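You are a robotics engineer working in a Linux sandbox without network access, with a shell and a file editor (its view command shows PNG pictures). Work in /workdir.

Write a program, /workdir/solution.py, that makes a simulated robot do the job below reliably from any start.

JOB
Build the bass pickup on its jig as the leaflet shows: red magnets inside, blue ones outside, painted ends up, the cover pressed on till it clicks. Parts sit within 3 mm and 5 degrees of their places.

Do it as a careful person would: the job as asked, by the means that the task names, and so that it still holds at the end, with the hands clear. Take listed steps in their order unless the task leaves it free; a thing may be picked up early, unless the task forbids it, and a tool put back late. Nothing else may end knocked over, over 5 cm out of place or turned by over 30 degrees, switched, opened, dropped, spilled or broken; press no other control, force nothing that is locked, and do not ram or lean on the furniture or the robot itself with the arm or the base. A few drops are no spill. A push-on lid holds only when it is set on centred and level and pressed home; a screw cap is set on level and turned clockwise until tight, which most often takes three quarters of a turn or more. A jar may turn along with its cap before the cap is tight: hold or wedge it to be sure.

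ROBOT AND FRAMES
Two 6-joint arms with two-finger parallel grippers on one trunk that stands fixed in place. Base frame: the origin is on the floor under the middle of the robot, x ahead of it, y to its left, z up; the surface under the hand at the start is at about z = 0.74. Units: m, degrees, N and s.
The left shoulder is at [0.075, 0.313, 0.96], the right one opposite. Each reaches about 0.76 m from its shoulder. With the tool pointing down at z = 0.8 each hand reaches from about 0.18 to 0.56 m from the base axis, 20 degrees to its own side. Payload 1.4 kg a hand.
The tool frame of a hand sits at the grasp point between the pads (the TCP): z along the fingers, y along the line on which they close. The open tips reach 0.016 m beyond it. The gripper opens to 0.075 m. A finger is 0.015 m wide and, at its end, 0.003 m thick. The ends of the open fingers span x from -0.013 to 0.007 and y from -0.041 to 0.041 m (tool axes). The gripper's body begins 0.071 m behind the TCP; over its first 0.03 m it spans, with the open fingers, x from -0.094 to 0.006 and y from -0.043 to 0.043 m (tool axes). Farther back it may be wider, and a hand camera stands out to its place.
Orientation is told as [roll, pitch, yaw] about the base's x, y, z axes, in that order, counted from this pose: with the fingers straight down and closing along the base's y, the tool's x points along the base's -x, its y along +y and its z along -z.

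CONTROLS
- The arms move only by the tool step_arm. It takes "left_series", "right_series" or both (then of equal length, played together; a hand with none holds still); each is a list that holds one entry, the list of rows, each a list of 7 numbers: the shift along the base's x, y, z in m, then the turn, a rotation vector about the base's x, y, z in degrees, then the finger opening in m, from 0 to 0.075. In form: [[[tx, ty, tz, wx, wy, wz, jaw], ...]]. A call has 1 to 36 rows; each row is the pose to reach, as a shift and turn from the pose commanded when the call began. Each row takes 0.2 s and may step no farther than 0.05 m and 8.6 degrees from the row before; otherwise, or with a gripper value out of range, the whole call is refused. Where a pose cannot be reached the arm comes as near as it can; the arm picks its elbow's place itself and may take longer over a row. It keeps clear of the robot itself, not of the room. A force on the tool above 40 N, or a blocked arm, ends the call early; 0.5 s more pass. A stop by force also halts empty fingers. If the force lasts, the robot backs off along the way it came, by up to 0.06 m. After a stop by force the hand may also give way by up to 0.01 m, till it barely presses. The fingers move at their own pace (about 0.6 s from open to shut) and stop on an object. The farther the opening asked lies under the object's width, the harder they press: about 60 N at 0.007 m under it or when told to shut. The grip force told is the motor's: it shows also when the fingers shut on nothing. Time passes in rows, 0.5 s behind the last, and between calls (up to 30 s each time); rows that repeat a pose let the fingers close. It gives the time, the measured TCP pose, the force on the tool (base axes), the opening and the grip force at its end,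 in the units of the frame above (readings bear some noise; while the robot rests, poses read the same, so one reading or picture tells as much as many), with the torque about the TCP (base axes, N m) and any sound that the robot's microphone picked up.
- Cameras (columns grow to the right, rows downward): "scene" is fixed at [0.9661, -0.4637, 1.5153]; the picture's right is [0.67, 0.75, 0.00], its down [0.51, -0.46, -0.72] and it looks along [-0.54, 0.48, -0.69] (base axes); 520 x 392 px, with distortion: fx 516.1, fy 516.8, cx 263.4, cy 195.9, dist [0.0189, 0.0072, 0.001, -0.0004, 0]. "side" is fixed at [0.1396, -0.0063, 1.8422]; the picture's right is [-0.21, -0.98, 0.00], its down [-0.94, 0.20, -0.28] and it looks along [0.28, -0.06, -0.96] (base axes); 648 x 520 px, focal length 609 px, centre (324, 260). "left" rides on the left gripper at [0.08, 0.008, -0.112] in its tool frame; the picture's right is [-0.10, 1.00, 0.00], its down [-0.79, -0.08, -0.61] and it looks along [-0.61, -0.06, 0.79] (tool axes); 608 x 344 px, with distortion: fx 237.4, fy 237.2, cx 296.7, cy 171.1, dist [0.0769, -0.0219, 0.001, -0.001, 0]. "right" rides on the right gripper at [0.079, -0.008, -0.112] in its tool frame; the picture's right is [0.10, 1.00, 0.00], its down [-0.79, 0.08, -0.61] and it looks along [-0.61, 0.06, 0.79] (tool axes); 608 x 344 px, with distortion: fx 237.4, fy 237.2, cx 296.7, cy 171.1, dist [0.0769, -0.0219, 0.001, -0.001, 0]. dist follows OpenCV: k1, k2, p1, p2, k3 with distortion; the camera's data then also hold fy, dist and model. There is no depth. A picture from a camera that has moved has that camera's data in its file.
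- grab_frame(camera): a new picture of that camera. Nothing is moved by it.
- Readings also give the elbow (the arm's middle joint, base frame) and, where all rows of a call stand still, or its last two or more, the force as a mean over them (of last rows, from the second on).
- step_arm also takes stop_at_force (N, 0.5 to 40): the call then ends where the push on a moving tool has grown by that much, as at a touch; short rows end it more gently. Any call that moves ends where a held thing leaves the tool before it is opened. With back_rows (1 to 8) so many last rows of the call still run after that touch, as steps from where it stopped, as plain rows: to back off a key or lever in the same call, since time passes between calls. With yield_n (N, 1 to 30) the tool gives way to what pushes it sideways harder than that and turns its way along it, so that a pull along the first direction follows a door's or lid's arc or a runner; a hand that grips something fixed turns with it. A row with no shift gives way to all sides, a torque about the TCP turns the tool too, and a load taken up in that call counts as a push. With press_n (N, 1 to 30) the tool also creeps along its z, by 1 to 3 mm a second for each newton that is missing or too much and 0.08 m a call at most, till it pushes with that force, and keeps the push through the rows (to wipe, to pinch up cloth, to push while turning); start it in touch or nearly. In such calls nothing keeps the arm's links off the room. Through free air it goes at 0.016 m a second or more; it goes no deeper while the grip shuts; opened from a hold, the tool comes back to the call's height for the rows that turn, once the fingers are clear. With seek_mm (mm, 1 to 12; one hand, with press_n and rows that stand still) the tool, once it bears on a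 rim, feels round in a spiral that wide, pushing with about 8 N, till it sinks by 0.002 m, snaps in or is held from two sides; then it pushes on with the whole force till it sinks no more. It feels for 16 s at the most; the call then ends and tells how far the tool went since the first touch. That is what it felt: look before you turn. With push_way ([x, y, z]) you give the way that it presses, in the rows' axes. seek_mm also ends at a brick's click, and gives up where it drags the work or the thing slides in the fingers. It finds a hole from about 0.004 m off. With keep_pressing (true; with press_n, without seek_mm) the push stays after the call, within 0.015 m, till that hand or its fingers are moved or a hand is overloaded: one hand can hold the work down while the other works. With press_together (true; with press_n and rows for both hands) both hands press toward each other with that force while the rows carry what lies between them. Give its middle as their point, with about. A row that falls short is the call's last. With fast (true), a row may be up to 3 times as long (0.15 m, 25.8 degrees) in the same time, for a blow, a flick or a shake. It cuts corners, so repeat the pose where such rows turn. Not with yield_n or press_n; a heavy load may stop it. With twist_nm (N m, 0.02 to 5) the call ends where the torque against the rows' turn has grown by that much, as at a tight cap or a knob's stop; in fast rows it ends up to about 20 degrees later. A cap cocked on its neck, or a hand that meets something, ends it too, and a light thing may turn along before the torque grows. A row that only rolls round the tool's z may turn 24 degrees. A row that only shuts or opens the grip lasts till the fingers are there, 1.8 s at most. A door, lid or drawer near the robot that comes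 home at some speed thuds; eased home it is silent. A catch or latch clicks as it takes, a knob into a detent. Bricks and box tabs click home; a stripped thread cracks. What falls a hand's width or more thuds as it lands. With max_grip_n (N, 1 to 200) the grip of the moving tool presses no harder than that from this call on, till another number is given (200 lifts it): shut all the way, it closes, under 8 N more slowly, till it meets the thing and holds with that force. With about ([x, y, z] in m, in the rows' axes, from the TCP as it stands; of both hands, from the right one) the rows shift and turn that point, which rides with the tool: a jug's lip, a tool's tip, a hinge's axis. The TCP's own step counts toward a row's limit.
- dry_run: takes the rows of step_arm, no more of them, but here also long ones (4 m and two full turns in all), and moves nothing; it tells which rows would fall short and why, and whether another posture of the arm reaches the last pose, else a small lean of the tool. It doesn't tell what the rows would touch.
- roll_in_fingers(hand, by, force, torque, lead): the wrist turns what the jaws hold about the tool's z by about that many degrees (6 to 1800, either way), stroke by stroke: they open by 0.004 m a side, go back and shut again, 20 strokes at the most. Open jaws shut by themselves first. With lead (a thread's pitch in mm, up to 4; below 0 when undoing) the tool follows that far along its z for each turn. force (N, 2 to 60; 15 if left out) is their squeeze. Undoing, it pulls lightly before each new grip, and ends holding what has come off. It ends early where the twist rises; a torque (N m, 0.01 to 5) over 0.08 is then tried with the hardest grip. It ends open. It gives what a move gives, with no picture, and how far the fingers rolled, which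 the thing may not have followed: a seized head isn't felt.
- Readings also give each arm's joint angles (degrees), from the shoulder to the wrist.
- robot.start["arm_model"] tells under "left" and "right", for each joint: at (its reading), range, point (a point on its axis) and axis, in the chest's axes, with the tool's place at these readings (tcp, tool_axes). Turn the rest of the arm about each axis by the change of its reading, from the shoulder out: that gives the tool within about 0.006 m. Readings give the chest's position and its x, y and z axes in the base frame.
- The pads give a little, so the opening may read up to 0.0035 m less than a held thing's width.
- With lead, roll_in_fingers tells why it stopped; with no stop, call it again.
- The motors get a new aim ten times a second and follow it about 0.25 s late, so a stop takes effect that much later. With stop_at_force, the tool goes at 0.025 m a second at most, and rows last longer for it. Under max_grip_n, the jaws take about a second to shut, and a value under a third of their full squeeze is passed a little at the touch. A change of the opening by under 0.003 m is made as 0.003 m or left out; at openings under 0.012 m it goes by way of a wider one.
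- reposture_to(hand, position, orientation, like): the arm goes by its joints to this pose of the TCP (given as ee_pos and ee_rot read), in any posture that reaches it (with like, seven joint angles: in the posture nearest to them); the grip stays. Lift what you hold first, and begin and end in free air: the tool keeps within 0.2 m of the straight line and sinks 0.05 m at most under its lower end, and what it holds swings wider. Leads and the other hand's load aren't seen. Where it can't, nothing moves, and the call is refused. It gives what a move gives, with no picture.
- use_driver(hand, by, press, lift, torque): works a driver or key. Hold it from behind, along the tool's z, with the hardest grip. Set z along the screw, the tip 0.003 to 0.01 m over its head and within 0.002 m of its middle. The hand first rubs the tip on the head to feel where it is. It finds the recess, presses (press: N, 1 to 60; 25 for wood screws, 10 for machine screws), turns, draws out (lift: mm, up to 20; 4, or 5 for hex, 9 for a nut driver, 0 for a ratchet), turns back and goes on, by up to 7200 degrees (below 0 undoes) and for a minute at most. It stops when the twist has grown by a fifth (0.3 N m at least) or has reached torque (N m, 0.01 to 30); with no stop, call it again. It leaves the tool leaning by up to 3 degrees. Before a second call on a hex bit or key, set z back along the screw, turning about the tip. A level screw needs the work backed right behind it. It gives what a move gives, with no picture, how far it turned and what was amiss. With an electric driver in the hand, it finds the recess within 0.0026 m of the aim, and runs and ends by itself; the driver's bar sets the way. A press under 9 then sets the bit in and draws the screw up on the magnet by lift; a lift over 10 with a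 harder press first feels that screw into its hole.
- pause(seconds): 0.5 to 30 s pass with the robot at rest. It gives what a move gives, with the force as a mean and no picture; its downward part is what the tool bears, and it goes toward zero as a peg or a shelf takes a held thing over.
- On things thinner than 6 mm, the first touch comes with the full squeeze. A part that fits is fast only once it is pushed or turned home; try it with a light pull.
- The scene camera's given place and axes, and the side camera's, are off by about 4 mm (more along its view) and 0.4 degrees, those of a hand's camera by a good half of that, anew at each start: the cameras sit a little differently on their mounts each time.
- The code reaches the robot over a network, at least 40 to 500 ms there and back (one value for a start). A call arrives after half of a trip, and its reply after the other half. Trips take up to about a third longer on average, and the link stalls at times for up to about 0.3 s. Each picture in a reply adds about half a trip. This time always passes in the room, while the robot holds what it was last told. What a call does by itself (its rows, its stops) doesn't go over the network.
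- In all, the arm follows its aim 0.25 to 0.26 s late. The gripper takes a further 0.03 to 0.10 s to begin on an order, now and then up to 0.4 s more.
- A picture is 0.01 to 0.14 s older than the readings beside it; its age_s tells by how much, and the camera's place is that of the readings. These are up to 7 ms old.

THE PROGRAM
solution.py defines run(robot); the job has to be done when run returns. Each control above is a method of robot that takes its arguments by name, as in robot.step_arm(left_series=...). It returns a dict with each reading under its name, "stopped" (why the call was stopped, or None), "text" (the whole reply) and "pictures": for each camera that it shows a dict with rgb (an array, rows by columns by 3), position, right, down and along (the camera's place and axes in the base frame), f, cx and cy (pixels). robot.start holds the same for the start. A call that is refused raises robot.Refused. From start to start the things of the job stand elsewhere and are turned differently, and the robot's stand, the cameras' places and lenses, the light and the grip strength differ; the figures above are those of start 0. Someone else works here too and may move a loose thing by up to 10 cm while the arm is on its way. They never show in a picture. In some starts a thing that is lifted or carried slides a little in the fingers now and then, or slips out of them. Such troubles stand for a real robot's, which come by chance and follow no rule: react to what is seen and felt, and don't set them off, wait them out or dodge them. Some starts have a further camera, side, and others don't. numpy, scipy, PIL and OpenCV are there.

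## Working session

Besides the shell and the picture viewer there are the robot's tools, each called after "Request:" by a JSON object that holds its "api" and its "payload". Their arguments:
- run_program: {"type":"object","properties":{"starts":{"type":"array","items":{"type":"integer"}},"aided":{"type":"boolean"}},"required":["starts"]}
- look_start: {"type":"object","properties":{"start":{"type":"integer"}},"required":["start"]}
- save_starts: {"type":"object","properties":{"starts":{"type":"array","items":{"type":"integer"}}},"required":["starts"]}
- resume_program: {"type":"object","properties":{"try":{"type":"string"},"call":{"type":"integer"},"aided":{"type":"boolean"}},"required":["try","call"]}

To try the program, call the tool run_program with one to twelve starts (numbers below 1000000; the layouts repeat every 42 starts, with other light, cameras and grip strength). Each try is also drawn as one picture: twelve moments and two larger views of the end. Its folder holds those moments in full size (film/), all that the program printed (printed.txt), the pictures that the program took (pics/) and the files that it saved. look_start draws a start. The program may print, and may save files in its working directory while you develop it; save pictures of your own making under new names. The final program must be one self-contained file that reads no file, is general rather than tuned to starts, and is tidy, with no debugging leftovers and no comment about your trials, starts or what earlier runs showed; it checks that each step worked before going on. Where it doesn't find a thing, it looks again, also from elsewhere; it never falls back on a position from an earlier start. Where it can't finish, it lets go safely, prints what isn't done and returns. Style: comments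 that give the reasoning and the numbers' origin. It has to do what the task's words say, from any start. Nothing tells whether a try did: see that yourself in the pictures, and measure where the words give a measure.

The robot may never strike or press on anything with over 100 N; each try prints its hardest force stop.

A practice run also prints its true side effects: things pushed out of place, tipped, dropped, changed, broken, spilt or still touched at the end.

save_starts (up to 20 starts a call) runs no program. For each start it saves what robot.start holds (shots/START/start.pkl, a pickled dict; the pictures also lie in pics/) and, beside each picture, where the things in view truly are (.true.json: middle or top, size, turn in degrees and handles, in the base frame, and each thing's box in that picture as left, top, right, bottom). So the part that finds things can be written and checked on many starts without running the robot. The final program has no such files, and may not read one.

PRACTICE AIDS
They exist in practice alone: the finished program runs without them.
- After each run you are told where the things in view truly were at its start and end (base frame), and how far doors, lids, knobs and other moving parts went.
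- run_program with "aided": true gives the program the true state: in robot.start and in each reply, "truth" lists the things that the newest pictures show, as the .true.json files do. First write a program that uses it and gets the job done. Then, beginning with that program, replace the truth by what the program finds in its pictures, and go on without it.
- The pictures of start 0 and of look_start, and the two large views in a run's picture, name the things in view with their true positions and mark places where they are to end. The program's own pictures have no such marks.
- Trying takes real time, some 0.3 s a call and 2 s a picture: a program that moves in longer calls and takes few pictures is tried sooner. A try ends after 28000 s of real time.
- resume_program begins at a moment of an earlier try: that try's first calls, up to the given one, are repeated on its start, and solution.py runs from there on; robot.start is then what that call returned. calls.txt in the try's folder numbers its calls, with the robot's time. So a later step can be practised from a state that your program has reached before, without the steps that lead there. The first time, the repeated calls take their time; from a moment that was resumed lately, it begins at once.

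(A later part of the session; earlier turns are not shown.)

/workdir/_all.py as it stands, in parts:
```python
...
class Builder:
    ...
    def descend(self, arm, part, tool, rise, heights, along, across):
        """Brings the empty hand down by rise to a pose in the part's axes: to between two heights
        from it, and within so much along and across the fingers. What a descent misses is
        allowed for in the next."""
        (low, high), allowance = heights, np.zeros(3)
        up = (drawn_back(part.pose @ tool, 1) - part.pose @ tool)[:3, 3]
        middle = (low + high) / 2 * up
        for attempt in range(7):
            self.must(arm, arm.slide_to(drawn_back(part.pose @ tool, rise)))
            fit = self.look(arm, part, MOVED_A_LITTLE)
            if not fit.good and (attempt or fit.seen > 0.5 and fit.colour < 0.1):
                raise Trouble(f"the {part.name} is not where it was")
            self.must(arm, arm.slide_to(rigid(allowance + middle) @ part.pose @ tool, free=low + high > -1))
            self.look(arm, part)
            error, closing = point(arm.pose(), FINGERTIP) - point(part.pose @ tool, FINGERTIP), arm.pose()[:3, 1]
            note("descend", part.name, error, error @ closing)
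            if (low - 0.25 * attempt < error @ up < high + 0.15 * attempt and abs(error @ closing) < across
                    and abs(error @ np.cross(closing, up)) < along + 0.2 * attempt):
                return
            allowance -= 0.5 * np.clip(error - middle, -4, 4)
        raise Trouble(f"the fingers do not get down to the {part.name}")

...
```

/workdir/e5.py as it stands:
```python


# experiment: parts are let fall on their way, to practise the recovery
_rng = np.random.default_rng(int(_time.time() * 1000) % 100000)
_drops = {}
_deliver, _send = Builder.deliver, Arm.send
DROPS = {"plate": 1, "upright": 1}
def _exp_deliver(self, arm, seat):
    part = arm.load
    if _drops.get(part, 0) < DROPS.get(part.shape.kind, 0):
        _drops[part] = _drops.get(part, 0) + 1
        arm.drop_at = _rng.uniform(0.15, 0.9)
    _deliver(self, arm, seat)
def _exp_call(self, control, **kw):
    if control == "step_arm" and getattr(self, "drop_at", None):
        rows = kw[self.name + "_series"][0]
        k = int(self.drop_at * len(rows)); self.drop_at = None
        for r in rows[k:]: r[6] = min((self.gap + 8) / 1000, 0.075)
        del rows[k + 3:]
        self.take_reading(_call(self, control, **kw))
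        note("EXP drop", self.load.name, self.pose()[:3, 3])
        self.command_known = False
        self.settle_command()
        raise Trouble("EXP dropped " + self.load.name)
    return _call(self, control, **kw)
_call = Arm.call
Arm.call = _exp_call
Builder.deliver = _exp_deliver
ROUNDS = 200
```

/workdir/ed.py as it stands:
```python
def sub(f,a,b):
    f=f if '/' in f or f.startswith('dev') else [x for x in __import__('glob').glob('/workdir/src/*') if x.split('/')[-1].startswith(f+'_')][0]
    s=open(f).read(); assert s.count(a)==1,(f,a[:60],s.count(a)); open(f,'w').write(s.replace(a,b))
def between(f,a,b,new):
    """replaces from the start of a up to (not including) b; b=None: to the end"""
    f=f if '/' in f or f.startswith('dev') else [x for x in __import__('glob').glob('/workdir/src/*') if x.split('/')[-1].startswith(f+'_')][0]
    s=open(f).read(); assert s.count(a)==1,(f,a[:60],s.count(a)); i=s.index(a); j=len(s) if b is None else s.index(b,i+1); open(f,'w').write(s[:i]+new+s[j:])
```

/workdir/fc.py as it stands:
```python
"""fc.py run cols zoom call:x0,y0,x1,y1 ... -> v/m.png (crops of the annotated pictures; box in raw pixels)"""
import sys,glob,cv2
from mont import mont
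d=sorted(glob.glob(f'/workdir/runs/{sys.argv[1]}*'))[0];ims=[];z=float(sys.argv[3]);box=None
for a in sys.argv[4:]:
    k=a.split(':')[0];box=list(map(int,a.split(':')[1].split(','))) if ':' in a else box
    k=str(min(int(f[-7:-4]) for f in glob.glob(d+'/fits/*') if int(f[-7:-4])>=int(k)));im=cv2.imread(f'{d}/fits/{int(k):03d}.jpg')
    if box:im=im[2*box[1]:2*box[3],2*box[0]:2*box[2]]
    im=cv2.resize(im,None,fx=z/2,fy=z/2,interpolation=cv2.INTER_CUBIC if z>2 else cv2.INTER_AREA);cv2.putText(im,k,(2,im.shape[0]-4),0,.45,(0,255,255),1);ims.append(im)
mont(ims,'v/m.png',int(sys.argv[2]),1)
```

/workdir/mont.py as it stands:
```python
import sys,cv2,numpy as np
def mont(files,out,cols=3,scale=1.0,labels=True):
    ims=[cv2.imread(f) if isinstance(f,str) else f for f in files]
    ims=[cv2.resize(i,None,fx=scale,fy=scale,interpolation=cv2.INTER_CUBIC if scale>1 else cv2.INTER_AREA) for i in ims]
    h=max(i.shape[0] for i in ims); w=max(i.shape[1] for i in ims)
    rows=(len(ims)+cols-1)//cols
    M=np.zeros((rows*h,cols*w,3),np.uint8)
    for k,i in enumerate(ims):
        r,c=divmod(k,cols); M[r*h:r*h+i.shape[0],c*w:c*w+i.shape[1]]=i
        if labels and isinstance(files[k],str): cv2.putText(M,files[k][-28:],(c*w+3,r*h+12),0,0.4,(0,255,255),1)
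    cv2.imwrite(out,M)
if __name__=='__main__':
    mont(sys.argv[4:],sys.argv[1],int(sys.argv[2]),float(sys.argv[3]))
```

Request:
{"api": "run_program", "payload": {"starts": [173,179,155,164,95,113,122,131]}}

```text
start 173: the program ran to its end; ended at 669 s after 344 calls; force stops 0; side effects: none; picture: runs/039_start173/film.png
truly, at the start (base frame, m): brass baseplate middle [0.521, 0.178, 0.761], turned 167.0 degrees; copper coil middle [0.379, -0.273, 0.755], turned 38.0 degrees; short magnet middle [0.379, -0.36, 0.746], turned 85.0 degrees; tall magnet middle [0.377, -0.395, 0.753], turned 52.0 degrees; tall magnet middle [0.523, -0.216, 0.753], turned -125.0 degrees; short magnet middle [0.476, -0.41, 0.752], turned 149.0 degrees; top plate middle [0.466, 0.096, 0.759], turned -3.0 degrees; pickup cover middle [0.462, 0.026, 0.76], turned -3.0 degrees; magnet board middle [0.47, -0.315, 0.746], turned -90.0 degrees; plate board middle [0.46, 0.1, 0.748], turned -93.0 degrees; pickup jig middle [0.47, -0.1, 0.753], turned -90.0 degrees; pickup leaflet middle [0.634, -0.1, 0.883], turned -90.0 degrees; yellow patch plug middle [0.46, -0.486, 0.747], turned 2.0 degrees; red patch plug middle [0.46, 0.285, 0.747], turned -178.0 degrees; yellow patch plug middle [0.5, -0.486, 0.747], turned 2.0 degrees; red patch plug middle [0.5, 0.285, 0.747], turned -178.0 degrees
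truly, at the end (base frame, m): brass baseplate middle [0.469, -0.1, 0.763], turned 90.0 degrees; copper coil middle [0.469, -0.1, 0.768], turned 90.0 degrees; short magnet middle [0.469, -0.129, 0.773], turned 175.0 degrees; tall magnet middle [0.469, -0.109, 0.774], turned -24.0 degrees; tall magnet middle [0.469, -0.09, 0.774], turned 86.0 degrees; short magnet middle [0.469, -0.07, 0.773], turned 74.0 degrees; top plate middle [0.469, -0.1, 0.777], turned -90.0 degrees; pickup cover middle [0.469, -0.1, 0.771], turned 90.0 degrees; red patch lead middle [0.481, 0.409, 0.743]; red patch plug middle [0.46, 0.285, 0.747], turned -178.0 degrees; yellow patch plug middle [0.46, -0.486, 0.747], turned 2.0 degrees; magnet board middle [0.47, -0.315, 0.746], turned -90.0 degrees; red patch plug middle [0.5, 0.285, 0.747], turned -178.0 degrees; yellow patch plug middle [0.5, -0.486, 0.747], turned 2.0 degrees; green patch plug middle [0.54, 0.285, 0.747], turned -178.0 degrees; blue patch plug middle [0.54, -0.486, 0.747], turned 2.0 degrees
truly, parts that move: middle fret slides from 0 (shut) to 2 (open) mm: 0 at the start, 0 to 0 on the way, 0 at the end
Setback: the blue magnet is not where it was
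The pickup is built and its cover has clicked.
cpu 121 s, calls 344, t 669.2

start 179: the program ran to its end; ended at 998 s after 422 calls; force stops 0; side effects: none; picture: runs/039_start179/film.png
truly, at the start (base frame, m): brass baseplate middle [0.584, 0.295, 0.762], turned 106.0 degrees; copper coil middle [0.608, -0.249, 0.759], turned 15.0 degrees; short magnet middle [0.496, -0.261, 0.752], turned -21.0 degrees; tall magnet middle [0.541, -0.115, 0.753], turned -28.0 degrees; tall magnet middle [0.491, -0.18, 0.753], turned -118.0 degrees; short magnet middle [0.514, -0.107, 0.746], turned 155.0 degrees; top plate middle [0.577, 0.211, 0.759], turned 0.0 degrees; pickup cover middle [0.461, 0.25, 0.75], turned -95.0 degrees; magnet board middle [0.57, -0.215, 0.746], turned -90.0 degrees; pickup jig middle [0.57, 0.0, 0.753], turned -90.0 degrees; yellow patch plug middle [0.56, -0.386, 0.747], turned 2.0 degrees; red patch plug middle [0.56, 0.385, 0.747], turned -178.0 degrees; yellow patch plug middle [0.6, -0.386, 0.747], turned 2.0 degrees; red patch lead middle [0.581, 0.509, 0.743]; blue patch plug middle [0.64, -0.386, 0.747], turned 2.0 degrees; red patch plug middle [0.6, 0.385, 0.747], turned -178.0 degrees
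truly, at the end (base frame, m): brass baseplate middle [0.57, 0.0, 0.763], turned 90.0 degrees; copper coil middle [0.569, 0.001, 0.768], turned 90.0 degrees; short magnet middle [0.569, 0.03, 0.773], turned 25.0 degrees; tall magnet middle [0.569, 0.01, 0.774], turned -14.0 degrees; tall magnet middle [0.569, -0.009, 0.774], turned -45.0 degrees; short magnet middle [0.57, -0.029, 0.773], turned 97.0 degrees; top plate middle [0.569, 0.001, 0.777], turned -90.0 degrees; pickup cover middle [0.57, 0.0, 0.771], turned 89.0 degrees; yellow patch plug middle [0.56, -0.386, 0.747], turned 2.0 degrees; red patch plug middle [0.56, 0.385, 0.747], turned -178.0 degrees; yellow patch plug middle [0.6, -0.386, 0.747], turned 2.0 degrees; red patch plug middle [0.6, 0.385, 0.747], turned -178.0 degrees; red patch lead middle [0.581, 0.509, 0.743]; yellow patch lead middle [0.58, -0.509, 0.743]; magnet board middle [0.57, -0.215, 0.746], turned -90.0 degrees; plate board middle [0.57, 0.215, 0.748], turned -90.0 degrees
truly, parts that move: middle fret slides from 0 (shut) to 2 (open) mm: 0 at the start, 0 to 0 on the way, 0 at the end
Setback: the blue magnet slipped out of the fingers
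The pickup is built and its cover has clicked.
cpu 219 s, calls 422, t 997.7

start 155: the program ran to its end; ended at 734 s after 313 calls; force stops 0; side effects: none; picture: runs/039_start155/film.png
truly, at the start (base frame, m): brass baseplate middle [0.402, 0.32, 0.76], turned 158.0 degrees; copper coil middle [0.47, -0.209, 0.759], turned -65.0 degrees; short magnet middle [0.418, -0.056, 0.746], turned -179.0 degrees; tall magnet middle [0.462, -0.066, 0.753], turned 179.0 degrees; tall magnet middle [0.377, -0.238, 0.753], turned 139.0 degrees; short magnet middle [0.39, -0.175, 0.752], turned -172.0 degrees; top plate middle [0.47, 0.259, 0.759], turned 3.0 degrees; pickup cover middle [0.474, 0.189, 0.76], turned 3.0 degrees; plate board middle [0.463, 0.262, 0.748], turned -87.0 degrees; yellow patch plug middle [0.46, -0.335, 0.747], turned 2.0 degrees; yellow patch lead middle [0.48, -0.459, 0.743]; pickup jig middle [0.47, 0.05, 0.753], turned -90.0 degrees; yellow patch plug middle [0.5, -0.335, 0.747], turned 2.0 degrees; red patch plug middle [0.46, 0.435, 0.747], turned -178.0 degrees; blue patch plug middle [0.54, -0.335, 0.747], turned 2.0 degrees; blue patch lead middle [0.56, -0.459, 0.743]
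truly, at the end (base frame, m): brass baseplate middle [0.47, 0.05, 0.763], turned 90.0 degrees; copper coil middle [0.469, 0.05, 0.768], turned 90.0 degrees; short magnet middle [0.469, 0.079, 0.773], turned 90.0 degrees; tall magnet middle [0.469, 0.04, 0.774], turned -135.0 degrees; tall magnet middle [0.469, 0.059, 0.774], turned 63.0 degrees; short magnet middle [0.469, 0.02, 0.773], turned -15.0 degrees; top plate middle [0.469, 0.05, 0.777], turned -90.0 degrees; pickup cover middle [0.47, 0.05, 0.771], turned -90.0 degrees; yellow patch plug middle [0.46, -0.335, 0.747], turned 2.0 degrees; red patch plug middle [0.46, 0.435, 0.747], turned -178.0 degrees; yellow patch lead middle [0.48, -0.459, 0.743]; yellow patch plug middle [0.5, -0.335, 0.747], turned 2.0 degrees; red patch plug middle [0.5, 0.435, 0.747], turned -178.0 degrees; plate board middle [0.464, 0.262, 0.748], turned -87.0 degrees; red patch lead middle [0.48, 0.559, 0.743]; blue patch plug middle [0.54, -0.335, 0.747], turned 2.0 degrees
truly, parts that move: middle fret slides from 0 (shut) to 2 (open) mm: 0 at the start, 0 to 0 on the way, 0 at the end
The pickup is built and its cover has clicked.
cpu 94 s, calls 313, t 734.2

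start 164: the program ran to its end; ended at 866 s after 449 calls; force stops 0; side effects: none; picture: runs/039_start164/film.png
truly, at the start (base frame, m): brass baseplate middle [0.399, 0.228, 0.758], turned -142.0 degrees; copper coil middle [0.489, -0.184, 0.759], turned -154.0 degrees; short magnet middle [0.376, -0.273, 0.752], turned 161.0 degrees; tall magnet middle [0.384, -0.202, 0.753], turned -146.0 degrees; tall magnet middle [0.398, -0.355, 0.753], turned 47.0 degrees; short magnet middle [0.452, -0.37, 0.746], turned 124.0 degrees; top plate middle [0.477, 0.162, 0.759], turned 0.0 degrees; pickup cover middle [0.443, 0.056, 0.757], turned 178.0 degrees; magnet board middle [0.47, -0.265, 0.746], turned -90.0 degrees; pickup jig middle [0.47, -0.05, 0.753], turned -90.0 degrees; plate board middle [0.47, 0.165, 0.748], turned -90.0 degrees; pickup leaflet middle [0.634, -0.05, 0.883], turned -90.0 degrees; yellow patch plug middle [0.46, -0.436, 0.747], turned 2.0 degrees; yellow patch plug middle [0.5, -0.436, 0.747], turned 2.0 degrees; blue patch plug middle [0.54, -0.436, 0.747], turned 2.0 degrees; red patch plug middle [0.46, 0.335, 0.747], turned -178.0 degrees
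truly, at the end (base frame, m): brass baseplate middle [0.47, -0.05, 0.763], turned 90.0 degrees; copper coil middle [0.469, -0.05, 0.768], turned -90.0 degrees; short magnet middle [0.469, -0.021, 0.773], turned 94.0 degrees; tall magnet middle [0.469, -0.04, 0.774], turned 135.0 degrees; tall magnet middle [0.469, -0.06, 0.774], turned -25.0 degrees; short magnet middle [0.469, -0.079, 0.773], turned 154.0 degrees; top plate middle [0.469, -0.05, 0.777], turned -90.0 degrees; pickup cover middle [0.47, -0.05, 0.771], turned 90.0 degrees; yellow patch plug middle [0.46, -0.436, 0.747], turned 2.0 degrees; red patch plug middle [0.46, 0.335, 0.747], turned -178.0 degrees; red patch lead middle [0.481, 0.459, 0.743]; yellow patch plug middle [0.5, -0.436, 0.747], turned 2.0 degrees; magnet board middle [0.47, -0.263, 0.746], turned -90.0 degrees; red patch plug middle [0.5, 0.335, 0.747], turned -178.0 degrees; yellow patch lead middle [0.48, -0.559, 0.743]; blue patch plug middle [0.54, -0.436, 0.747], turned 2.0 degrees
truly, parts that move: middle fret slides from 0 (shut) to 2 (open) mm: 0 at the start, 0 to 0 on the way, 0 at the end
Setback: the fingers do not get down to the blue magnet
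Setback: the fingers do not get down to the blue magnet
The pickup is built and its cover has clicked.
cpu 168 s, calls 449, t 866.0

start 95: the program ran to its end; ended at 835 s after 392 calls; force stops 0; side effects: none; picture: runs/039_start95/film.png
truly, at the start (base frame, m): brass baseplate middle [0.584, 0.295, 0.762], turned 106.0 degrees; copper coil middle [0.608, -0.249, 0.759], turned 15.0 degrees; short magnet middle [0.496, -0.261, 0.752], turned -21.0 degrees; tall magnet middle [0.541, -0.115, 0.753], turned -28.0 degrees; tall magnet middle [0.491, -0.18, 0.753], turned -118.0 degrees; short magnet middle [0.514, -0.107, 0.746], turned 155.0 degrees; top plate middle [0.577, 0.211, 0.759], turned 0.0 degrees; pickup cover middle [0.461, 0.25, 0.75], turned -95.0 degrees; yellow patch plug middle [0.56, -0.386, 0.747], turned 2.0 degrees; red patch plug middle [0.56, 0.385, 0.747], turned -178.0 degrees; yellow patch lead middle [0.58, -0.509, 0.743]; yellow patch plug middle [0.6, -0.386, 0.747], turned 2.0 degrees; red patch lead middle [0.581, 0.509, 0.743]; red patch plug middle [0.6, 0.385, 0.747], turned -178.0 degrees
truly, at the end (base frame, m): brass baseplate middle [0.57, -0.001, 0.763], turned 90.0 degrees; copper coil middle [0.569, -0.001, 0.768], turned 90.0 degrees; short magnet middle [0.569, 0.028, 0.773], turned 17.0 degrees; tall magnet middle [0.569, 0.008, 0.774], turned -14.0 degrees; tall magnet middle [0.569, -0.011, 0.774], turned -45.0 degrees; short magnet middle [0.57, -0.03, 0.773], turned 176.0 degrees; top plate middle [0.57, -0.001, 0.777], turned -88.0 degrees; pickup cover middle [0.57, -0.001, 0.771], turned 91.0 degrees; yellow patch plug middle [0.56, -0.386, 0.747], turned 2.0 degrees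; red patch plug middle [0.56, 0.385, 0.747], turned -178.0 degrees; yellow patch plug middle [0.6, -0.386, 0.747], turned 2.0 degrees; yellow patch lead middle [0.58, -0.509, 0.743]; red patch plug middle [0.6, 0.385, 0.747], turned -178.0 degrees; red patch lead middle [0.581, 0.509, 0.743]; magnet board middle [0.57, -0.215, 0.746], turned -90.0 degrees; plate board middle [0.57, 0.215, 0.748], turned -90.0 degrees
truly, parts that move: middle fret slides from 0 (shut) to 2 (open) mm: 0 at the start, 0 to 0 on the way, 0 at the end
The pickup is built and its cover has clicked.
cpu 198 s, calls 392, t 835.1

start 113: the program ran to its end; ended at 837 s after 393 calls; force stops 0; side effects: none; picture: runs/039_start113/film.png
truly, at the start (base frame, m): brass baseplate middle [0.403, 0.32, 0.76], turned 158.0 degrees; copper coil middle [0.47, -0.209, 0.759], turned -65.0 degrees; short magnet middle [0.417, -0.056, 0.746], turned -179.0 degrees; tall magnet middle [0.462, -0.066, 0.753], turned 179.0 degrees; tall magnet middle [0.377, -0.238, 0.753], turned 139.0 degrees; short magnet middle [0.39, -0.175, 0.752], turned -172.0 degrees; top plate middle [0.47, 0.259, 0.759], turned 3.0 degrees; pickup cover middle [0.474, 0.189, 0.76], turned 3.0 degrees; pickup jig middle [0.47, 0.05, 0.753], turned -90.0 degrees; magnet board middle [0.47, -0.165, 0.746], turned -90.0 degrees; red patch plug middle [0.46, 0.435, 0.747], turned -178.0 degrees; red patch lead middle [0.481, 0.559, 0.743]; red patch plug middle [0.5, 0.435, 0.747], turned -178.0 degrees; pickup leaflet middle [0.634, 0.05, 0.883], turned -90.0 degrees; green patch plug middle [0.54, 0.435, 0.747], turned -178.0 degrees; yellow patch plug middle [0.46, -0.336, 0.747],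 turned 2.0 degrees
truly, at the end (base frame, m): brass baseplate middle [0.47, 0.049, 0.763], turned 90.0 degrees; copper coil middle [0.469, 0.049, 0.768], turned 90.0 degrees; short magnet middle [0.469, 0.078, 0.773], turned 92.0 degrees; tall magnet middle [0.469, 0.039, 0.774], turned -135.0 degrees; tall magnet middle [0.469, 0.059, 0.774], turned 63.0 degrees; short magnet middle [0.469, 0.02, 0.773], turned -16.0 degrees; top plate middle [0.469, 0.05, 0.777], turned -90.0 degrees; pickup cover middle [0.47, 0.049, 0.771], turned -90.0 degrees; yellow patch plug middle [0.46, -0.336, 0.747], turned 2.0 degrees; red patch plug middle [0.46, 0.435, 0.747], turned -178.0 degrees; yellow patch lead middle [0.48, -0.459, 0.743]; yellow patch plug middle [0.5, -0.336, 0.747], turned 2.0 degrees; red patch plug middle [0.5, 0.435, 0.747], turned -178.0 degrees; plate board middle [0.466, 0.262, 0.748], turned -87.0 degrees; red patch lead middle [0.481, 0.559, 0.743]; blue patch plug middle [0.54, -0.336, 0.747], turned 2.0 degrees
truly, parts that move: middle fret slides from 0 (shut) to 2 (open) mm: 0 at the start, 0 to 0 on the way, 0 at the end
Setback: the baseplate slipped out of the fingers
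The pickup is built and its cover has clicked.
cpu 135 s, calls 393, t 836.9

start 122: the program ran to its end; ended at 924 s after 442 calls; force stops 0; side effects: none; picture: runs/039_start122/film.png
truly, at the start (base frame, m): brass baseplate middle [0.399, 0.228, 0.758], turned -142.0 degrees; copper coil middle [0.489, -0.184, 0.759], turned -154.0 degrees; short magnet middle [0.376, -0.273, 0.752], turned 161.0 degrees; tall magnet middle [0.384, -0.202, 0.753], turned -146.0 degrees; tall magnet middle [0.398, -0.355, 0.753], turned 47.0 degrees; short magnet middle [0.452, -0.37, 0.746], turned 124.0 degrees; top plate middle [0.477, 0.162, 0.759], turned 0.0 degrees; pickup cover middle [0.443, 0.056, 0.757], turned 178.0 degrees; magnet board middle [0.47, -0.265, 0.746], turned -90.0 degrees; pickup jig middle [0.47, -0.05, 0.753], turned -90.0 degrees; pickup leaflet middle [0.634, -0.05, 0.883], turned -90.0 degrees; yellow patch plug middle [0.46, -0.436, 0.747], turned 2.0 degrees; plate board middle [0.47, 0.165, 0.748], turned -90.0 degrees; yellow patch plug middle [0.5, -0.436, 0.747], turned 2.0 degrees; blue patch plug middle [0.54, -0.436, 0.747], turned 2.0 degrees; blue patch plug middle [0.58, -0.436, 0.747], turned 2.0 degrees
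truly, at the end (base frame, m): brass baseplate middle [0.47, -0.05, 0.763], turned 90.0 degrees; copper coil middle [0.47, -0.05, 0.768], turned -90.0 degrees; short magnet middle [0.47, -0.021, 0.773], turned 75.0 degrees; tall magnet middle [0.47, -0.04, 0.774], turned 136.0 degrees; tall magnet middle [0.47, -0.06, 0.774], turned -27.0 degrees; short magnet middle [0.47, -0.08, 0.773], turned 147.0 degrees; top plate middle [0.47, -0.051, 0.777], turned -90.0 degrees; pickup cover middle [0.47, -0.05, 0.771], turned 90.0 degrees; yellow patch plug middle [0.46, -0.436, 0.747], turned 2.0 degrees; red patch plug middle [0.46, 0.335, 0.747], turned -178.0 degrees; red patch lead middle [0.481, 0.459, 0.743]; yellow patch plug middle [0.5, -0.436, 0.747], turned 2.0 degrees; magnet board middle [0.47, -0.263, 0.746], turned -91.0 degrees; red patch plug middle [0.5, 0.335, 0.747], turned -178.0 degrees; yellow patch lead middle [0.48, -0.559, 0.743]; blue patch plug middle [0.54, -0.436, 0.747], turned 2.0 degrees
Setback: the fingers do not get down to the blue magnet
Setback: the fingers do not get down to the blue magnet
The pickup is built and its cover has clicked.
cpu 160 s, calls 442, t 924.3

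start 131: the program ran to its end; ended at 662 s after 330 calls; force stops 0; side effects: none; picture: runs/039_start131/film.png
truly, at the start (base frame, m): brass baseplate middle [0.521, 0.178, 0.761], turned 167.0 degrees; copper coil middle [0.379, -0.273, 0.755], turned 38.0 degrees; short magnet middle [0.379, -0.36, 0.746], turned 85.0 degrees; tall magnet middle [0.377, -0.395, 0.753], turned 52.0 degrees; tall magnet middle [0.523, -0.216, 0.753], turned -125.0 degrees; short magnet middle [0.476, -0.41, 0.752], turned 149.0 degrees; top plate middle [0.466, 0.096, 0.759], turned -3.0 degrees; pickup cover middle [0.462, 0.026, 0.76], turned -3.0 degrees; pickup jig middle [0.47, -0.1, 0.753], turned -90.0 degrees; magnet board middle [0.47, -0.315, 0.746], turned -90.0 degrees; pickup leaflet middle [0.634, -0.1, 0.883], turned -90.0 degrees; plate board middle [0.46, 0.1, 0.748], turned -93.0 degrees; red patch plug middle [0.46, 0.285, 0.747], turned -178.0 degrees; yellow patch plug middle [0.46, -0.486, 0.747], turned 2.0 degrees; yellow patch plug middle [0.5, -0.486, 0.747], turned 2.0 degrees; red patch plug middle [0.5, 0.285, 0.747], turned -178.0 degrees
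truly, at the end (base frame, m): brass baseplate middle [0.47, -0.1, 0.763], turned 90.0 degrees; copper coil middle [0.469, -0.1, 0.768], turned 90.0 degrees; short magnet middle [0.469, -0.13, 0.773], turned -167.0 degrees; tall magnet middle [0.469, -0.11, 0.774], turned -23.0 degrees; tall magnet middle [0.469, -0.09, 0.774], turned 85.0 degrees; short magnet middle [0.469, -0.071, 0.773], turned 75.0 degrees; top plate middle [0.469, -0.1, 0.777], turned -90.0 degrees; pickup cover middle [0.47, -0.1, 0.771], turned 90.0 degrees; red patch lead middle [0.481, 0.409, 0.743]; yellow patch plug middle [0.46, -0.486, 0.747], turned 2.0 degrees; red patch plug middle [0.46, 0.285, 0.747], turned -178.0 degrees; magnet board middle [0.47, -0.315, 0.746], turned -90.0 degrees; red patch plug middle [0.5, 0.285, 0.747], turned -178.0 degrees; yellow patch plug middle [0.5, -0.486, 0.747], turned 2.0 degrees; green patch plug middle [0.54, 0.285, 0.747], turned -178.0 degrees; blue patch plug middle [0.54, -0.486, 0.747], turned 2.0 degrees
truly, parts that move: middle fret slides from 0 (shut) to 2 (open) mm: 0 at the start, 0 to 0 on the way, 0 at the end
The pickup is built and its cover has clicked.
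cpu 109 s, calls 330, t 662.0
```

```bash
cd /workdir; for r in 173 179 164 122 113; do echo == $r; grep -v "thread\|^ \|pushed" runs/039_start$r/notes.txt | grep -B9 -A3 TROUBLE | cut -c1-150; done; wc -l o1
```

```text
== 173
[175] route blue magnet right c1.4 lean-36 x1 z5.2 yaw-1 ->rest [330.00 -60.00]
[181] descend blue magnet [-5.69  1.49 -0.83] 1.29
[185] descend blue magnet [-1.94 -0.02 -0.67] -0.11
[186] gap 10.60
[188] hold [-0.00 -0.00  0.00  0.00 -0.00  0.00]
[188] deliver 0.00 0.50
[193] down [330.50 -60.47 753.48] 76.34
[211] survey 
[211] route blue magnet right c0.0 lean4 x-0 z12.5 yaw-0
[217] TROUBLE the blue magnet is not where it was
[234] survey 
[234] route blue magnet right c2.8 lean8 x-1 z12.5 yaw-0
[242] descend blue magnet [ 1.05 -0.28  0.51] -0.28
== 179
[205] down [388.05  -0.47 737.80] 0.38
[210] left blue magnet [388.23  -0.66 740.01]
[210] route blue magnet right c1.1 lean32 x0 z4.8 yaw-46 ->rest [390.00   0.00]
[216] descend blue magnet [ 6.68  1.35 -0.11] 5.71
[220] descend blue magnet [-2.59 -0.97 -0.01] -2.53
[221] gap 10.80
[223] hold [ 0.00  0.00  0.00  0.00 -0.00  0.00]
[223] deliver 0.00 0.50
[224] !! stopped in row 25 (right hand): the held thing left the tool; the commanded pose is now the measured one | []
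[224] TROUBLE the blue magnet slipped out of the fingers
[243] survey 
[257] lying blue 0.91 [356.00  -3.00 740.00] 0.00
[257] survey 
== 164
[154] left red magnet 0.54 -1.29 0.81
[154] route blue magnet right c1.7 lean-36 x1 z5.2 yaw33 ->rest [330.00 -40.00]
[160] descend blue magnet [-4.26  0.50  1.08] 2.68
[164] descend blue magnet [-1.04 -0.35  1.23] 0.27
[168] descend blue magnet [-2.43  0.76  1.57] 1.96
[172] descend blue magnet [ 1.71 -0.22  1.40] -1.08
[176] descend blue magnet [-1.48  0.59  1.64] 1.31
[180] descend blue magnet [-0.38  0.24  1.66] 0.43
[184] descend blue magnet [-0.09 -0.51  1.55] -0.37
[184] TROUBLE the fingers do not get down to the blue magnet
[201] lying blue 0.93 [ 443.00 -374.00  740.00] 30.00
[201] survey 
[201] route blue magnet right c3.0 lean-44 x-0 z6.0 yaw42 ->rest [310.00  40.00]
[205] replan [-0.87 -0.18  0.90  5.59  0.04  5.79]
[205] route blue magnet right c2.4 lean-40 x0 z5.6 yaw33 ->rest [ 330.00 -120.00]
[211] descend blue magnet [-4.09  0.71  1.27] 2.84
[215] descend blue magnet [-3.00  1.83  1.29] 3.19
[219] descend blue magnet [ 0.29 -0.09  1.54] -0.22
[223] descend blue magnet [-2.37 -0.33  1.81] 1.04
[227] descend blue magnet [-1.97  0.34  1.64] 1.39
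[231] descend blue magnet [ 2.43 -0.33  1.65] -1.58
[235] descend blue magnet [-0.21  0.35  1.87] 0.43
[235] TROUBLE the fingers do not get down to the blue magnet
[252] lying blue 0.85 [ 443.00 -374.00  740.00] 30.00
[252] survey 
[252] route blue magnet right c3.6 lean36 x1 z5.2 yaw-138 ->rest [330.00 -40.00]
== 122
[175] left red magnet 0.18 -0.52 0.52
[175] route blue magnet right c1.4 lean-36 x1 z5.2 yaw32 ->rest [330.00 -40.00]
[181] descend blue magnet [-2.32 -0.38  0.94] 0.93
[185] descend blue magnet [-1.62  1.78  0.99] 2.38
[189] descend blue magnet [-0.53  0.33  1.16] 0.57
[193] descend blue magnet [-0.71  0.49  1.38] 0.82
[197] descend blue magnet [-1.03 -1.64  1.53] -0.82
[201] descend blue magnet [1.27 1.16 1.44] 0.31
[205] descend blue magnet [0.24 0.58 1.72] 0.38
[205] TROUBLE the fingers do not get down to the blue magnet
[222] lying blue 0.89 [ 444.00 -373.00  740.00] 30.00
[222] survey 
[222] route blue magnet right c3.0 lean-44 x-0 z6.0 yaw41 ->rest [310.00  40.00]
[230] descend blue magnet [-2.17  0.77  1.11] 1.85
[234] descend blue magnet [-1.90  1.05  1.37] 1.94
[238] descend blue magnet [-1.29  1.31  1.39] 1.83
[242] descend blue magnet [-0.49 -0.10  1.45] 0.21
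[246] descend blue magnet [-0.90  0.13  1.82] 0.64
[250] descend blue magnet [ 0.13 -0.33  1.69] -0.32
[254] descend blue magnet [0.29 0.72 2.02] 0.50
[254] TROUBLE the fingers do not get down to the blue magnet
[271] lying blue 0.87 [ 444.00 -371.00  740.00] 30.00
[271] survey 
[271] route blue magnet right c4.1 lean-40 x5 z5.6 yaw40 ->rest [ 330.00 -120.00]
== 113
[15] survey 
[15] route baseplate left c0.3 lean-8 x-10 z-1.0 yaw-21
[23] descend baseplate [-5.82 -0.99  0.87] -3.02
[27] descend baseplate [-3.34 -0.30  1.14] -1.45
[31] descend baseplate [-0.32  0.65  0.96] 0.53
[35] descend baseplate [-0.83 -0.70  1.23] -0.91
[39] descend baseplate [-0.98 -0.60  1.08] -0.87
[40] gap 41.40
[41] !! stopped in row 6 (left hand): the held thing left the tool; the commanded pose is now the measured one | []
[41] TROUBLE the baseplate slipped out of the fingers
[60] lying blue 0.94 [417.00 -58.00 740.00] -90.00
[60] survey 
[60] route baseplate left c2.6 lean-12 x-10 z-0.4 yaw-23
109 o1
```

```bash
cd /workdir && python - <<'E'
from ed import *
sub('6','high + 0.15 * attempt','high + 0.4 * attempt')
sub('6','''What a descent misses is
        allowed for in the next."""''','''What a descent misses is
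        allowed for in the next. A hand that stays a little high all the same has met what the
        part lies on, so the bounds widen."""''')
E
python fc.py 039_start173 3 1 213 215 217 2>&1; grep -A12 "^\[211\] survey\|^\[234\] survey" runs/039_start173/notes.txt | grep "survey\|blue"; wc -l o1
```

```text
[211] survey 
  blue magnet [465.70 -64.10 761.30] -89 0 
  blue magnet [324.40 -53.40 740.00] 0 0
[211] route blue magnet right c0.0 lean4 x-0 z12.5 yaw-0
[234] survey 
  blue magnet [465.60 -64.10 761.30] -89 0 
  blue magnet [403.40 -16.50 740.00] 0 0
[234] route blue magnet right c2.8 lean8 x-1 z12.5 yaw-0
111 o1
```

View /workdir/v/m.png

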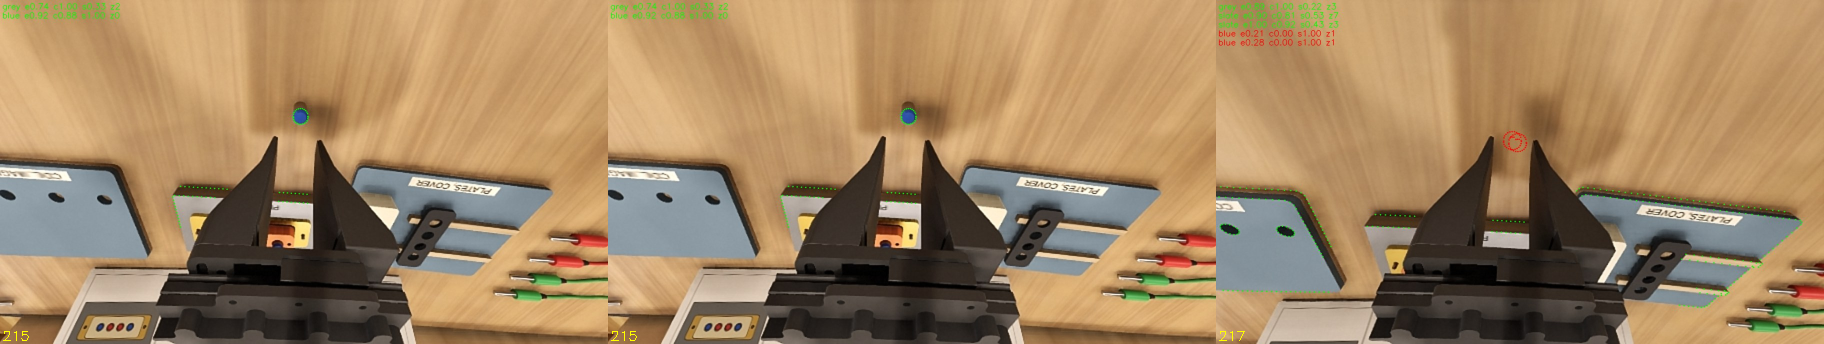

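```bash
cd /workdir && cat src/[0-9]*.py devwrap.py e5.py > solution.py
```

```text
(no output)
```

Request:
{"api": "run_program", "payload": {"starts": [42,43,44,58,60]}}

```text
start 42: the program ran to its end; ended at 1961 s after 887 calls; force stops 0; side effects: none; picture: runs/040_start42/film.png
truly, at the start (base frame, m): brass baseplate middle [0.513, 0.284, 0.764], turned 5.0 degrees; copper coil middle [0.511, -0.307, 0.759], turned -106.0 degrees; short magnet middle [0.524, -0.116, 0.752], turned -8.0 degrees; tall magnet middle [0.49, -0.149, 0.758], turned -90.0 degrees; tall magnet middle [0.473, -0.11, 0.753], turned 113.0 degrees; short magnet middle [0.43, -0.297, 0.752], turned -108.0 degrees; top plate middle [0.519, 0.213, 0.759], turned 5.0 degrees; pickup cover middle [0.484, 0.139, 0.76], turned -23.0 degrees; plate board middle [0.512, 0.215, 0.748], turned -85.0 degrees; red patch plug middle [0.51, 0.385, 0.747], turned -178.0 degrees; yellow patch plug middle [0.51, -0.386, 0.747], turned -85.0 degrees; red patch plug middle [0.55, 0.385, 0.747], turned -178.0 degrees; yellow patch lead middle [0.53, -0.509, 0.743]; yellow patch plug middle [0.55, -0.386, 0.747], turned 2.0 degrees; pickup jig middle [0.52, 0.0, 0.753], turned -90.0 degrees; green patch plug middle [0.59, 0.385, 0.747], turned -178.0 degrees
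truly, at the end (base frame, m): brass baseplate middle [0.52, 0.0, 0.763], turned -90.0 degrees; copper coil middle [0.52, 0.0, 0.768], turned -90.0 degrees; short magnet middle [0.519, 0.029, 0.772], turned 165.0 degrees; tall magnet middle [0.52, 0.01, 0.774], turned -35.0 degrees; tall magnet middle [0.519, -0.01, 0.774], turned 45.0 degrees; short magnet middle [0.52, -0.029, 0.772], turned 179.0 degrees; top plate middle [0.52, 0.0, 0.777], turned -90.0 degrees; pickup cover middle [0.52, 0.0, 0.771], turned -89.0 degrees; yellow patch plug middle [0.51, -0.386, 0.747], turned 2.0 degrees; red patch plug middle [0.51, 0.385, 0.747], turned -178.0 degrees; yellow patch plug middle [0.55, -0.386, 0.747], turned 0.0 degrees; red patch plug middle [0.55, 0.385, 0.747], turned -178.0 degrees; yellow patch lead middle [0.53, -0.509, 0.743]; red patch lead middle [0.531, 0.509, 0.743]; magnet board middle [0.52, -0.215, 0.746], turned -90.0 degrees; plate board middle [0.512, 0.215, 0.748], turned -85.0 degrees
truly, parts that move: middle fret slides from 0 (shut) to 2 (open) mm: 0 at the start, 0 to 0 on the way, 0 at the end
Setback: EXP dropped baseplate
Setback: EXP dropped coil
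Setback: EXP dropped blue magnet
Setback: EXP dropped red magnet
Setback: the red magnet is not where it was
Setback: EXP dropped blue magnet
Setback: the red magnet is not where it was
Setback: the red magnet slipped out of the fingers
Setback: EXP dropped red magnet
Setback: the red magnet is not where it was
Setback: EXP dropped top plate
Setback: EXP dropped cover
The pickup is built and its cover has clicked.
cpu 485 s, calls 887, t 1961.0

start 43: the program ran to its end; ended at 2350 s after 924 calls; force stops 0; side effects: none; picture: runs/040_start43/film.png
truly, at the start (base frame, m): brass baseplate middle [0.381, 0.245, 0.756], turned 137.0 degrees; copper coil middle [0.52, -0.31, 0.759], turned 25.0 degrees; short magnet middle [0.357, -0.311, 0.752], turned 54.0 degrees; tall magnet middle [0.44, -0.199, 0.758], turned -90.0 degrees; tall magnet middle [0.39, -0.258, 0.753], turned -96.0 degrees; short magnet middle [0.476, -0.172, 0.752], turned 94.0 degrees; top plate middle [0.477, 0.162, 0.759], turned 0.0 degrees; pickup cover middle [0.462, 0.102, 0.76], turned -176.0 degrees; magnet board middle [0.47, -0.265, 0.746], turned -90.0 degrees; pickup jig middle [0.47, -0.05, 0.753], turned -90.0 degrees; pickup leaflet middle [0.634, -0.05, 0.883], turned -90.0 degrees; plate board middle [0.47, 0.165, 0.748], turned -90.0 degrees; yellow patch plug middle [0.46, -0.436, 0.747], turned 2.0 degrees; yellow patch plug middle [0.5, -0.436, 0.747], turned 2.0 degrees; blue patch plug middle [0.54, -0.436, 0.747], turned 2.0 degrees; blue patch plug middle [0.58, -0.436, 0.747], turned 2.0 degrees
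truly, at the end (base frame, m): brass baseplate middle [0.469, -0.051, 0.763], turned 90.0 degrees; copper coil middle [0.469, -0.051, 0.768], turned 90.0 degrees; short magnet middle [0.469, -0.022, 0.772], turned 165.0 degrees; tall magnet middle [0.469, -0.042, 0.774], turned 156.0 degrees; tall magnet middle [0.469, -0.061, 0.774], turned -167.0 degrees; short magnet middle [0.469, -0.08, 0.773], turned -166.0 degrees; top plate middle [0.495, -0.036, 0.768], turned 90.0 degrees; pickup cover middle [0.462, 0.102, 0.76], turned -176.0 degrees; red patch plug middle [0.46, 0.335, 0.747], turned -178.0 degrees; red patch lead middle [0.481, 0.459, 0.743]; yellow patch plug middle [0.46, -0.436, 0.747], turned 2.0 degrees; red patch plug middle [0.5, 0.335, 0.747], turned -178.0 degrees; yellow patch plug middle [0.5, -0.436, 0.747], turned 2.0 degrees; magnet board middle [0.47, -0.266, 0.746], turned -90.0 degrees; green patch plug middle [0.54, 0.335, 0.747], turned -178.0 degrees; yellow patch lead middle [0.48, -0.559, 0.743]
truly, parts that move: middle fret slides from 0 (shut) to 2 (open) mm: 0 at the start, 0 to 0 on the way, 0 at the end
Setback: EXP dropped baseplate
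Setback: the baseplate is not where it was
Setback: EXP dropped coil
Setback: EXP dropped blue magnet
Setback: EXP dropped red magnet
Setback: EXP dropped red magnet
Setback: EXP dropped blue magnet
Setback: no hand could grip the top plate where it lay
Setback: the top plate is not where it was
Setback: EXP dropped top plate
Setback: the black part is not found
Setback: no hand can press on the top plate
Setback: no hand can press on the top plate
Setback: no hand can press on the top plate
Setback: no hand can press on the top plate
Setback: no hand can press on the top plate
Setback: no hand can press on the top plate
Not done: top plate, cover
cpu 865 s, calls 924, t 2349.6

start 44: the program ran to its end; ended at 2145 s after 915 calls; force stops 0; side effects: none; picture: runs/040_start44/film.png
truly, at the start (base frame, m): brass baseplate middle [0.482, 0.254, 0.756], turned -171.0 degrees; copper coil middle [0.632, -0.342, 0.759], turned 119.0 degrees; short magnet middle [0.479, -0.353, 0.752], turned -163.0 degrees; tall magnet middle [0.478, -0.298, 0.753], turned 131.0 degrees; tall magnet middle [0.487, -0.234, 0.753], turned 35.0 degrees; short magnet middle [0.54, -0.331, 0.756], turned -90.0 degrees; top plate middle [0.569, 0.154, 0.759], turned -3.0 degrees; pickup cover middle [0.565, 0.084, 0.76], turned -3.0 degrees; plate board middle [0.563, 0.158, 0.748], turned -93.0 degrees; pickup jig middle [0.57, -0.05, 0.753], turned -90.0 degrees; magnet board middle [0.57, -0.265, 0.746], turned -90.0 degrees; red patch plug middle [0.56, 0.335, 0.747], turned -178.0 degrees; red patch plug middle [0.6, 0.335, 0.747], turned -178.0 degrees; pickup leaflet middle [0.734, -0.05, 0.883], turned -90.0 degrees
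truly, at the end (base frame, m): brass baseplate middle [0.57, -0.05, 0.763], turned 90.0 degrees; copper coil middle [0.569, -0.051, 0.768], turned -90.0 degrees; short magnet middle [0.569, -0.022, 0.773], turned 45.0 degrees; tall magnet middle [0.569, -0.06, 0.774], turned 165.0 degrees; tall magnet middle [0.57, -0.041, 0.774], turned 53.0 degrees; short magnet middle [0.569, -0.08, 0.773], turned 93.0 degrees; top plate middle [0.57, -0.051, 0.777], turned -90.0 degrees; pickup cover middle [0.57, -0.05, 0.771], turned 90.0 degrees; red patch plug middle [0.56, 0.335, 0.747], turned -178.0 degrees; yellow patch plug middle [0.56, -0.436, 0.747], turned 2.0 degrees; red patch lead middle [0.581, 0.459, 0.743]; red patch plug middle [0.6, 0.335, 0.747], turned -178.0 degrees; yellow patch plug middle [0.6, -0.436, 0.747], turned 2.0 degrees; magnet board middle [0.571, -0.265, 0.746], turned -90.0 degrees; yellow patch lead middle [0.58, -0.559, 0.743]; green patch plug middle [0.64, 0.335, 0.747], turned -178.0 degrees
Setback: EXP dropped baseplate
Setback: EXP dropped coil
Setback: the blue magnet lies so in the hand that it can't go to its seat
Setback: EXP dropped blue magnet
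Setback: EXP dropped blue magnet
Setback: EXP dropped red magnet
Setback: the blue magnet is not where it was
Setback: EXP dropped red magnet
Setback: EXP dropped top plate
Setback: EXP dropped cover
The pickup is built and its cover has clicked.
cpu 547 s, calls 915, t 2144.7

start 58: the program ran to its end; ended at 2575 s after 1070 calls; force stops 0; side effects: none; picture: runs/040_start58/film.png
truly, at the start (base frame, m): brass baseplate middle [0.414, 0.345, 0.762], turned 176.0 degrees; copper coil middle [0.505, -0.165, 0.759], turned -90.0 degrees; short magnet middle [0.51, -0.066, 0.752], turned -34.0 degrees; tall magnet middle [0.394, -0.245, 0.753], turned 160.0 degrees; tall magnet middle [0.44, -0.187, 0.758], turned -90.0 degrees; short magnet middle [0.378, -0.193, 0.752], turned 150.0 degrees; top plate middle [0.451, 0.263, 0.759], turned -5.0 degrees; pickup cover middle [0.445, 0.193, 0.76], turned -5.0 degrees; plate board middle [0.445, 0.266, 0.748], turned -95.0 degrees; magnet board middle [0.47, -0.165, 0.746], turned -90.0 degrees; pickup jig middle [0.47, 0.05, 0.753], turned -90.0 degrees; yellow patch plug middle [0.46, -0.336, 0.747], turned 2.0 degrees; red patch plug middle [0.46, 0.435, 0.747], turned -178.0 degrees; yellow patch plug middle [0.5, -0.336, 0.747], turned 2.0 degrees; red patch plug middle [0.5, 0.435, 0.747], turned -178.0 degrees; pickup leaflet middle [0.634, 0.05, 0.883], turned -90.0 degrees
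truly, at the end (base frame, m): brass baseplate middle [0.47, 0.05, 0.763], turned 90.0 degrees; copper coil middle [0.469, 0.05, 0.768], turned -90.0 degrees; short magnet middle [0.469, 0.079, 0.772], turned 21.0 degrees; tall magnet middle [0.469, 0.059, 0.774], turned -49.0 degrees; tall magnet middle [0.469, 0.04, 0.774], turned -2.0 degrees; short magnet middle [0.469, 0.02, 0.772], turned 88.0 degrees; top plate middle [0.469, 0.049, 0.777], turned -92.0 degrees; pickup cover middle [0.345, 0.1, 0.75], turned -43.0 degrees; yellow patch plug middle [0.46, -0.336, 0.747], turned 2.0 degrees; red patch plug middle [0.46, 0.435, 0.747], turned -178.0 degrees; yellow patch lead middle [0.48, -0.459, 0.743]; yellow patch plug middle [0.5, -0.336, 0.747], turned 2.0 degrees; plate board middle [0.445, 0.267, 0.748], turned -95.0 degrees; red patch plug middle [0.5, 0.435, 0.747], turned -178.0 degrees; blue patch plug middle [0.54, -0.336, 0.747], turned 2.0 degrees; red patch lead middle [0.481, 0.559, 0.743]
truly, parts that move: middle fret slides from 0 (shut) to 2 (open) mm: 0 at the start, 0 to 0 on the way, 0 at the end
Setback: EXP dropped baseplate
Setback: EXP dropped coil
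Setback: EXP dropped blue magnet
Setback: EXP dropped red magnet
Setback: EXP dropped red magnet
Setback: the fingers did not close on the blue magnet
Setback: the fingers did not close on the blue magnet
Setback: the red magnet is not where it was
Setback: EXP dropped blue magnet
Setback: EXP dropped top plate
Setback: EXP dropped cover
Setback: the cover is not where it was
Setback: the cream part is not found
Setback: no hand can press on the cover
Setback: no hand can press on the cover
Setback: the cream part is not found
Setback: no hand can press on the cover
Setback: no hand can press on the cover
Setback: no hand can press on the cover
Setback: no hand can press on the cover
Not done: cover
cpu 785 s, calls 1070, t 2574.8

start 60: the program ran to its end; ended at 6343 s after 2793 calls; force stops 0; side effects: none; picture: runs/040_start60/film.png
truly, at the start (base frame, m): brass baseplate middle [0.583, 0.208, 0.76], turned -171.0 degrees; copper coil middle [0.48, -0.236, 0.759], turned -14.0 degrees; short magnet middle [0.443, -0.293, 0.752], turned 56.0 degrees; tall magnet middle [0.525, -0.169, 0.753], turned -176.0 degrees; tall magnet middle [0.428, -0.328, 0.753], turned 10.0 degrees; short magnet middle [0.49, -0.331, 0.756], turned -90.0 degrees; top plate middle [0.527, 0.162, 0.759], turned 0.0 degrees; pickup cover middle [0.426, 0.246, 0.75], turned -90.0 degrees; pickup jig middle [0.52, -0.05, 0.753], turned -90.0 degrees; plate board middle [0.52, 0.165, 0.748], turned -90.0 degrees; yellow patch plug middle [0.51, -0.436, 0.747], turned 2.0 degrees; yellow patch lead middle [0.53, -0.559, 0.743]; yellow patch plug middle [0.55, -0.436, 0.747], turned 2.0 degrees; blue patch plug middle [0.59, -0.436, 0.747], turned 2.0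 degrees; magnet board middle [0.52, -0.265, 0.746], turned -90.0 degrees; pickup leaflet middle [0.684, -0.05, 0.883], turned -90.0 degrees
truly, at the end (base frame, m): brass baseplate middle [0.52, -0.051, 0.763], turned 90.0 degrees; copper coil middle [0.52, -0.051, 0.768], turned 90.0 degrees; short magnet middle [0.385, -0.008, 0.752], turned 168.0 degrees; tall magnet middle [0.521, -0.023, 0.774], turned 163.0 degrees; tall magnet middle [0.52, -0.061, 0.774], turned 115.0 degrees; short magnet middle [0.52, -0.08, 0.773], turned 135.0 degrees; top plate middle [0.518, 0.162, 0.759], turned -1.0 degrees; pickup cover middle [0.421, 0.246, 0.75], turned -92.0 degrees; red patch plug middle [0.51, 0.335, 0.747], turned -178.0 degrees; yellow patch plug middle [0.51, -0.436, 0.747], turned 2.0 degrees; red patch lead middle [0.531, 0.459, 0.743]; red patch plug middle [0.55, 0.335, 0.747], turned -178.0 degrees; yellow patch plug middle [0.55, -0.436, 0.747], turned 2.0 degrees; magnet board middle [0.521, -0.265, 0.746], turned -90.0 degrees; yellow patch lead middle [0.53, -0.559, 0.743]; green patch plug middle [0.59, 0.335, 0.747], turned -178.0 degrees
Setback: EXP dropped baseplate
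Setback: EXP dropped coil
Setback: the coil does not go down
Setback: EXP dropped blue magnet
Setback: EXP dropped red magnet
Setback: EXP dropped blue magnet
Setback: the blue magnet does not go down
Setback: the blue magnet does not go down
Setback: the blue magnet does not go down
Setback: the blue magnet does not go down
Setback: the blue magnet does not go down
Setback: the blue magnet does not go down
Setback: the blue magnet does not go down
Setback: the blue magnet does not go down
Setback: the blue magnet does not go down
Not done: magnets, top plate, cover
cpu 758 s, calls 2793, t 6343.2
```

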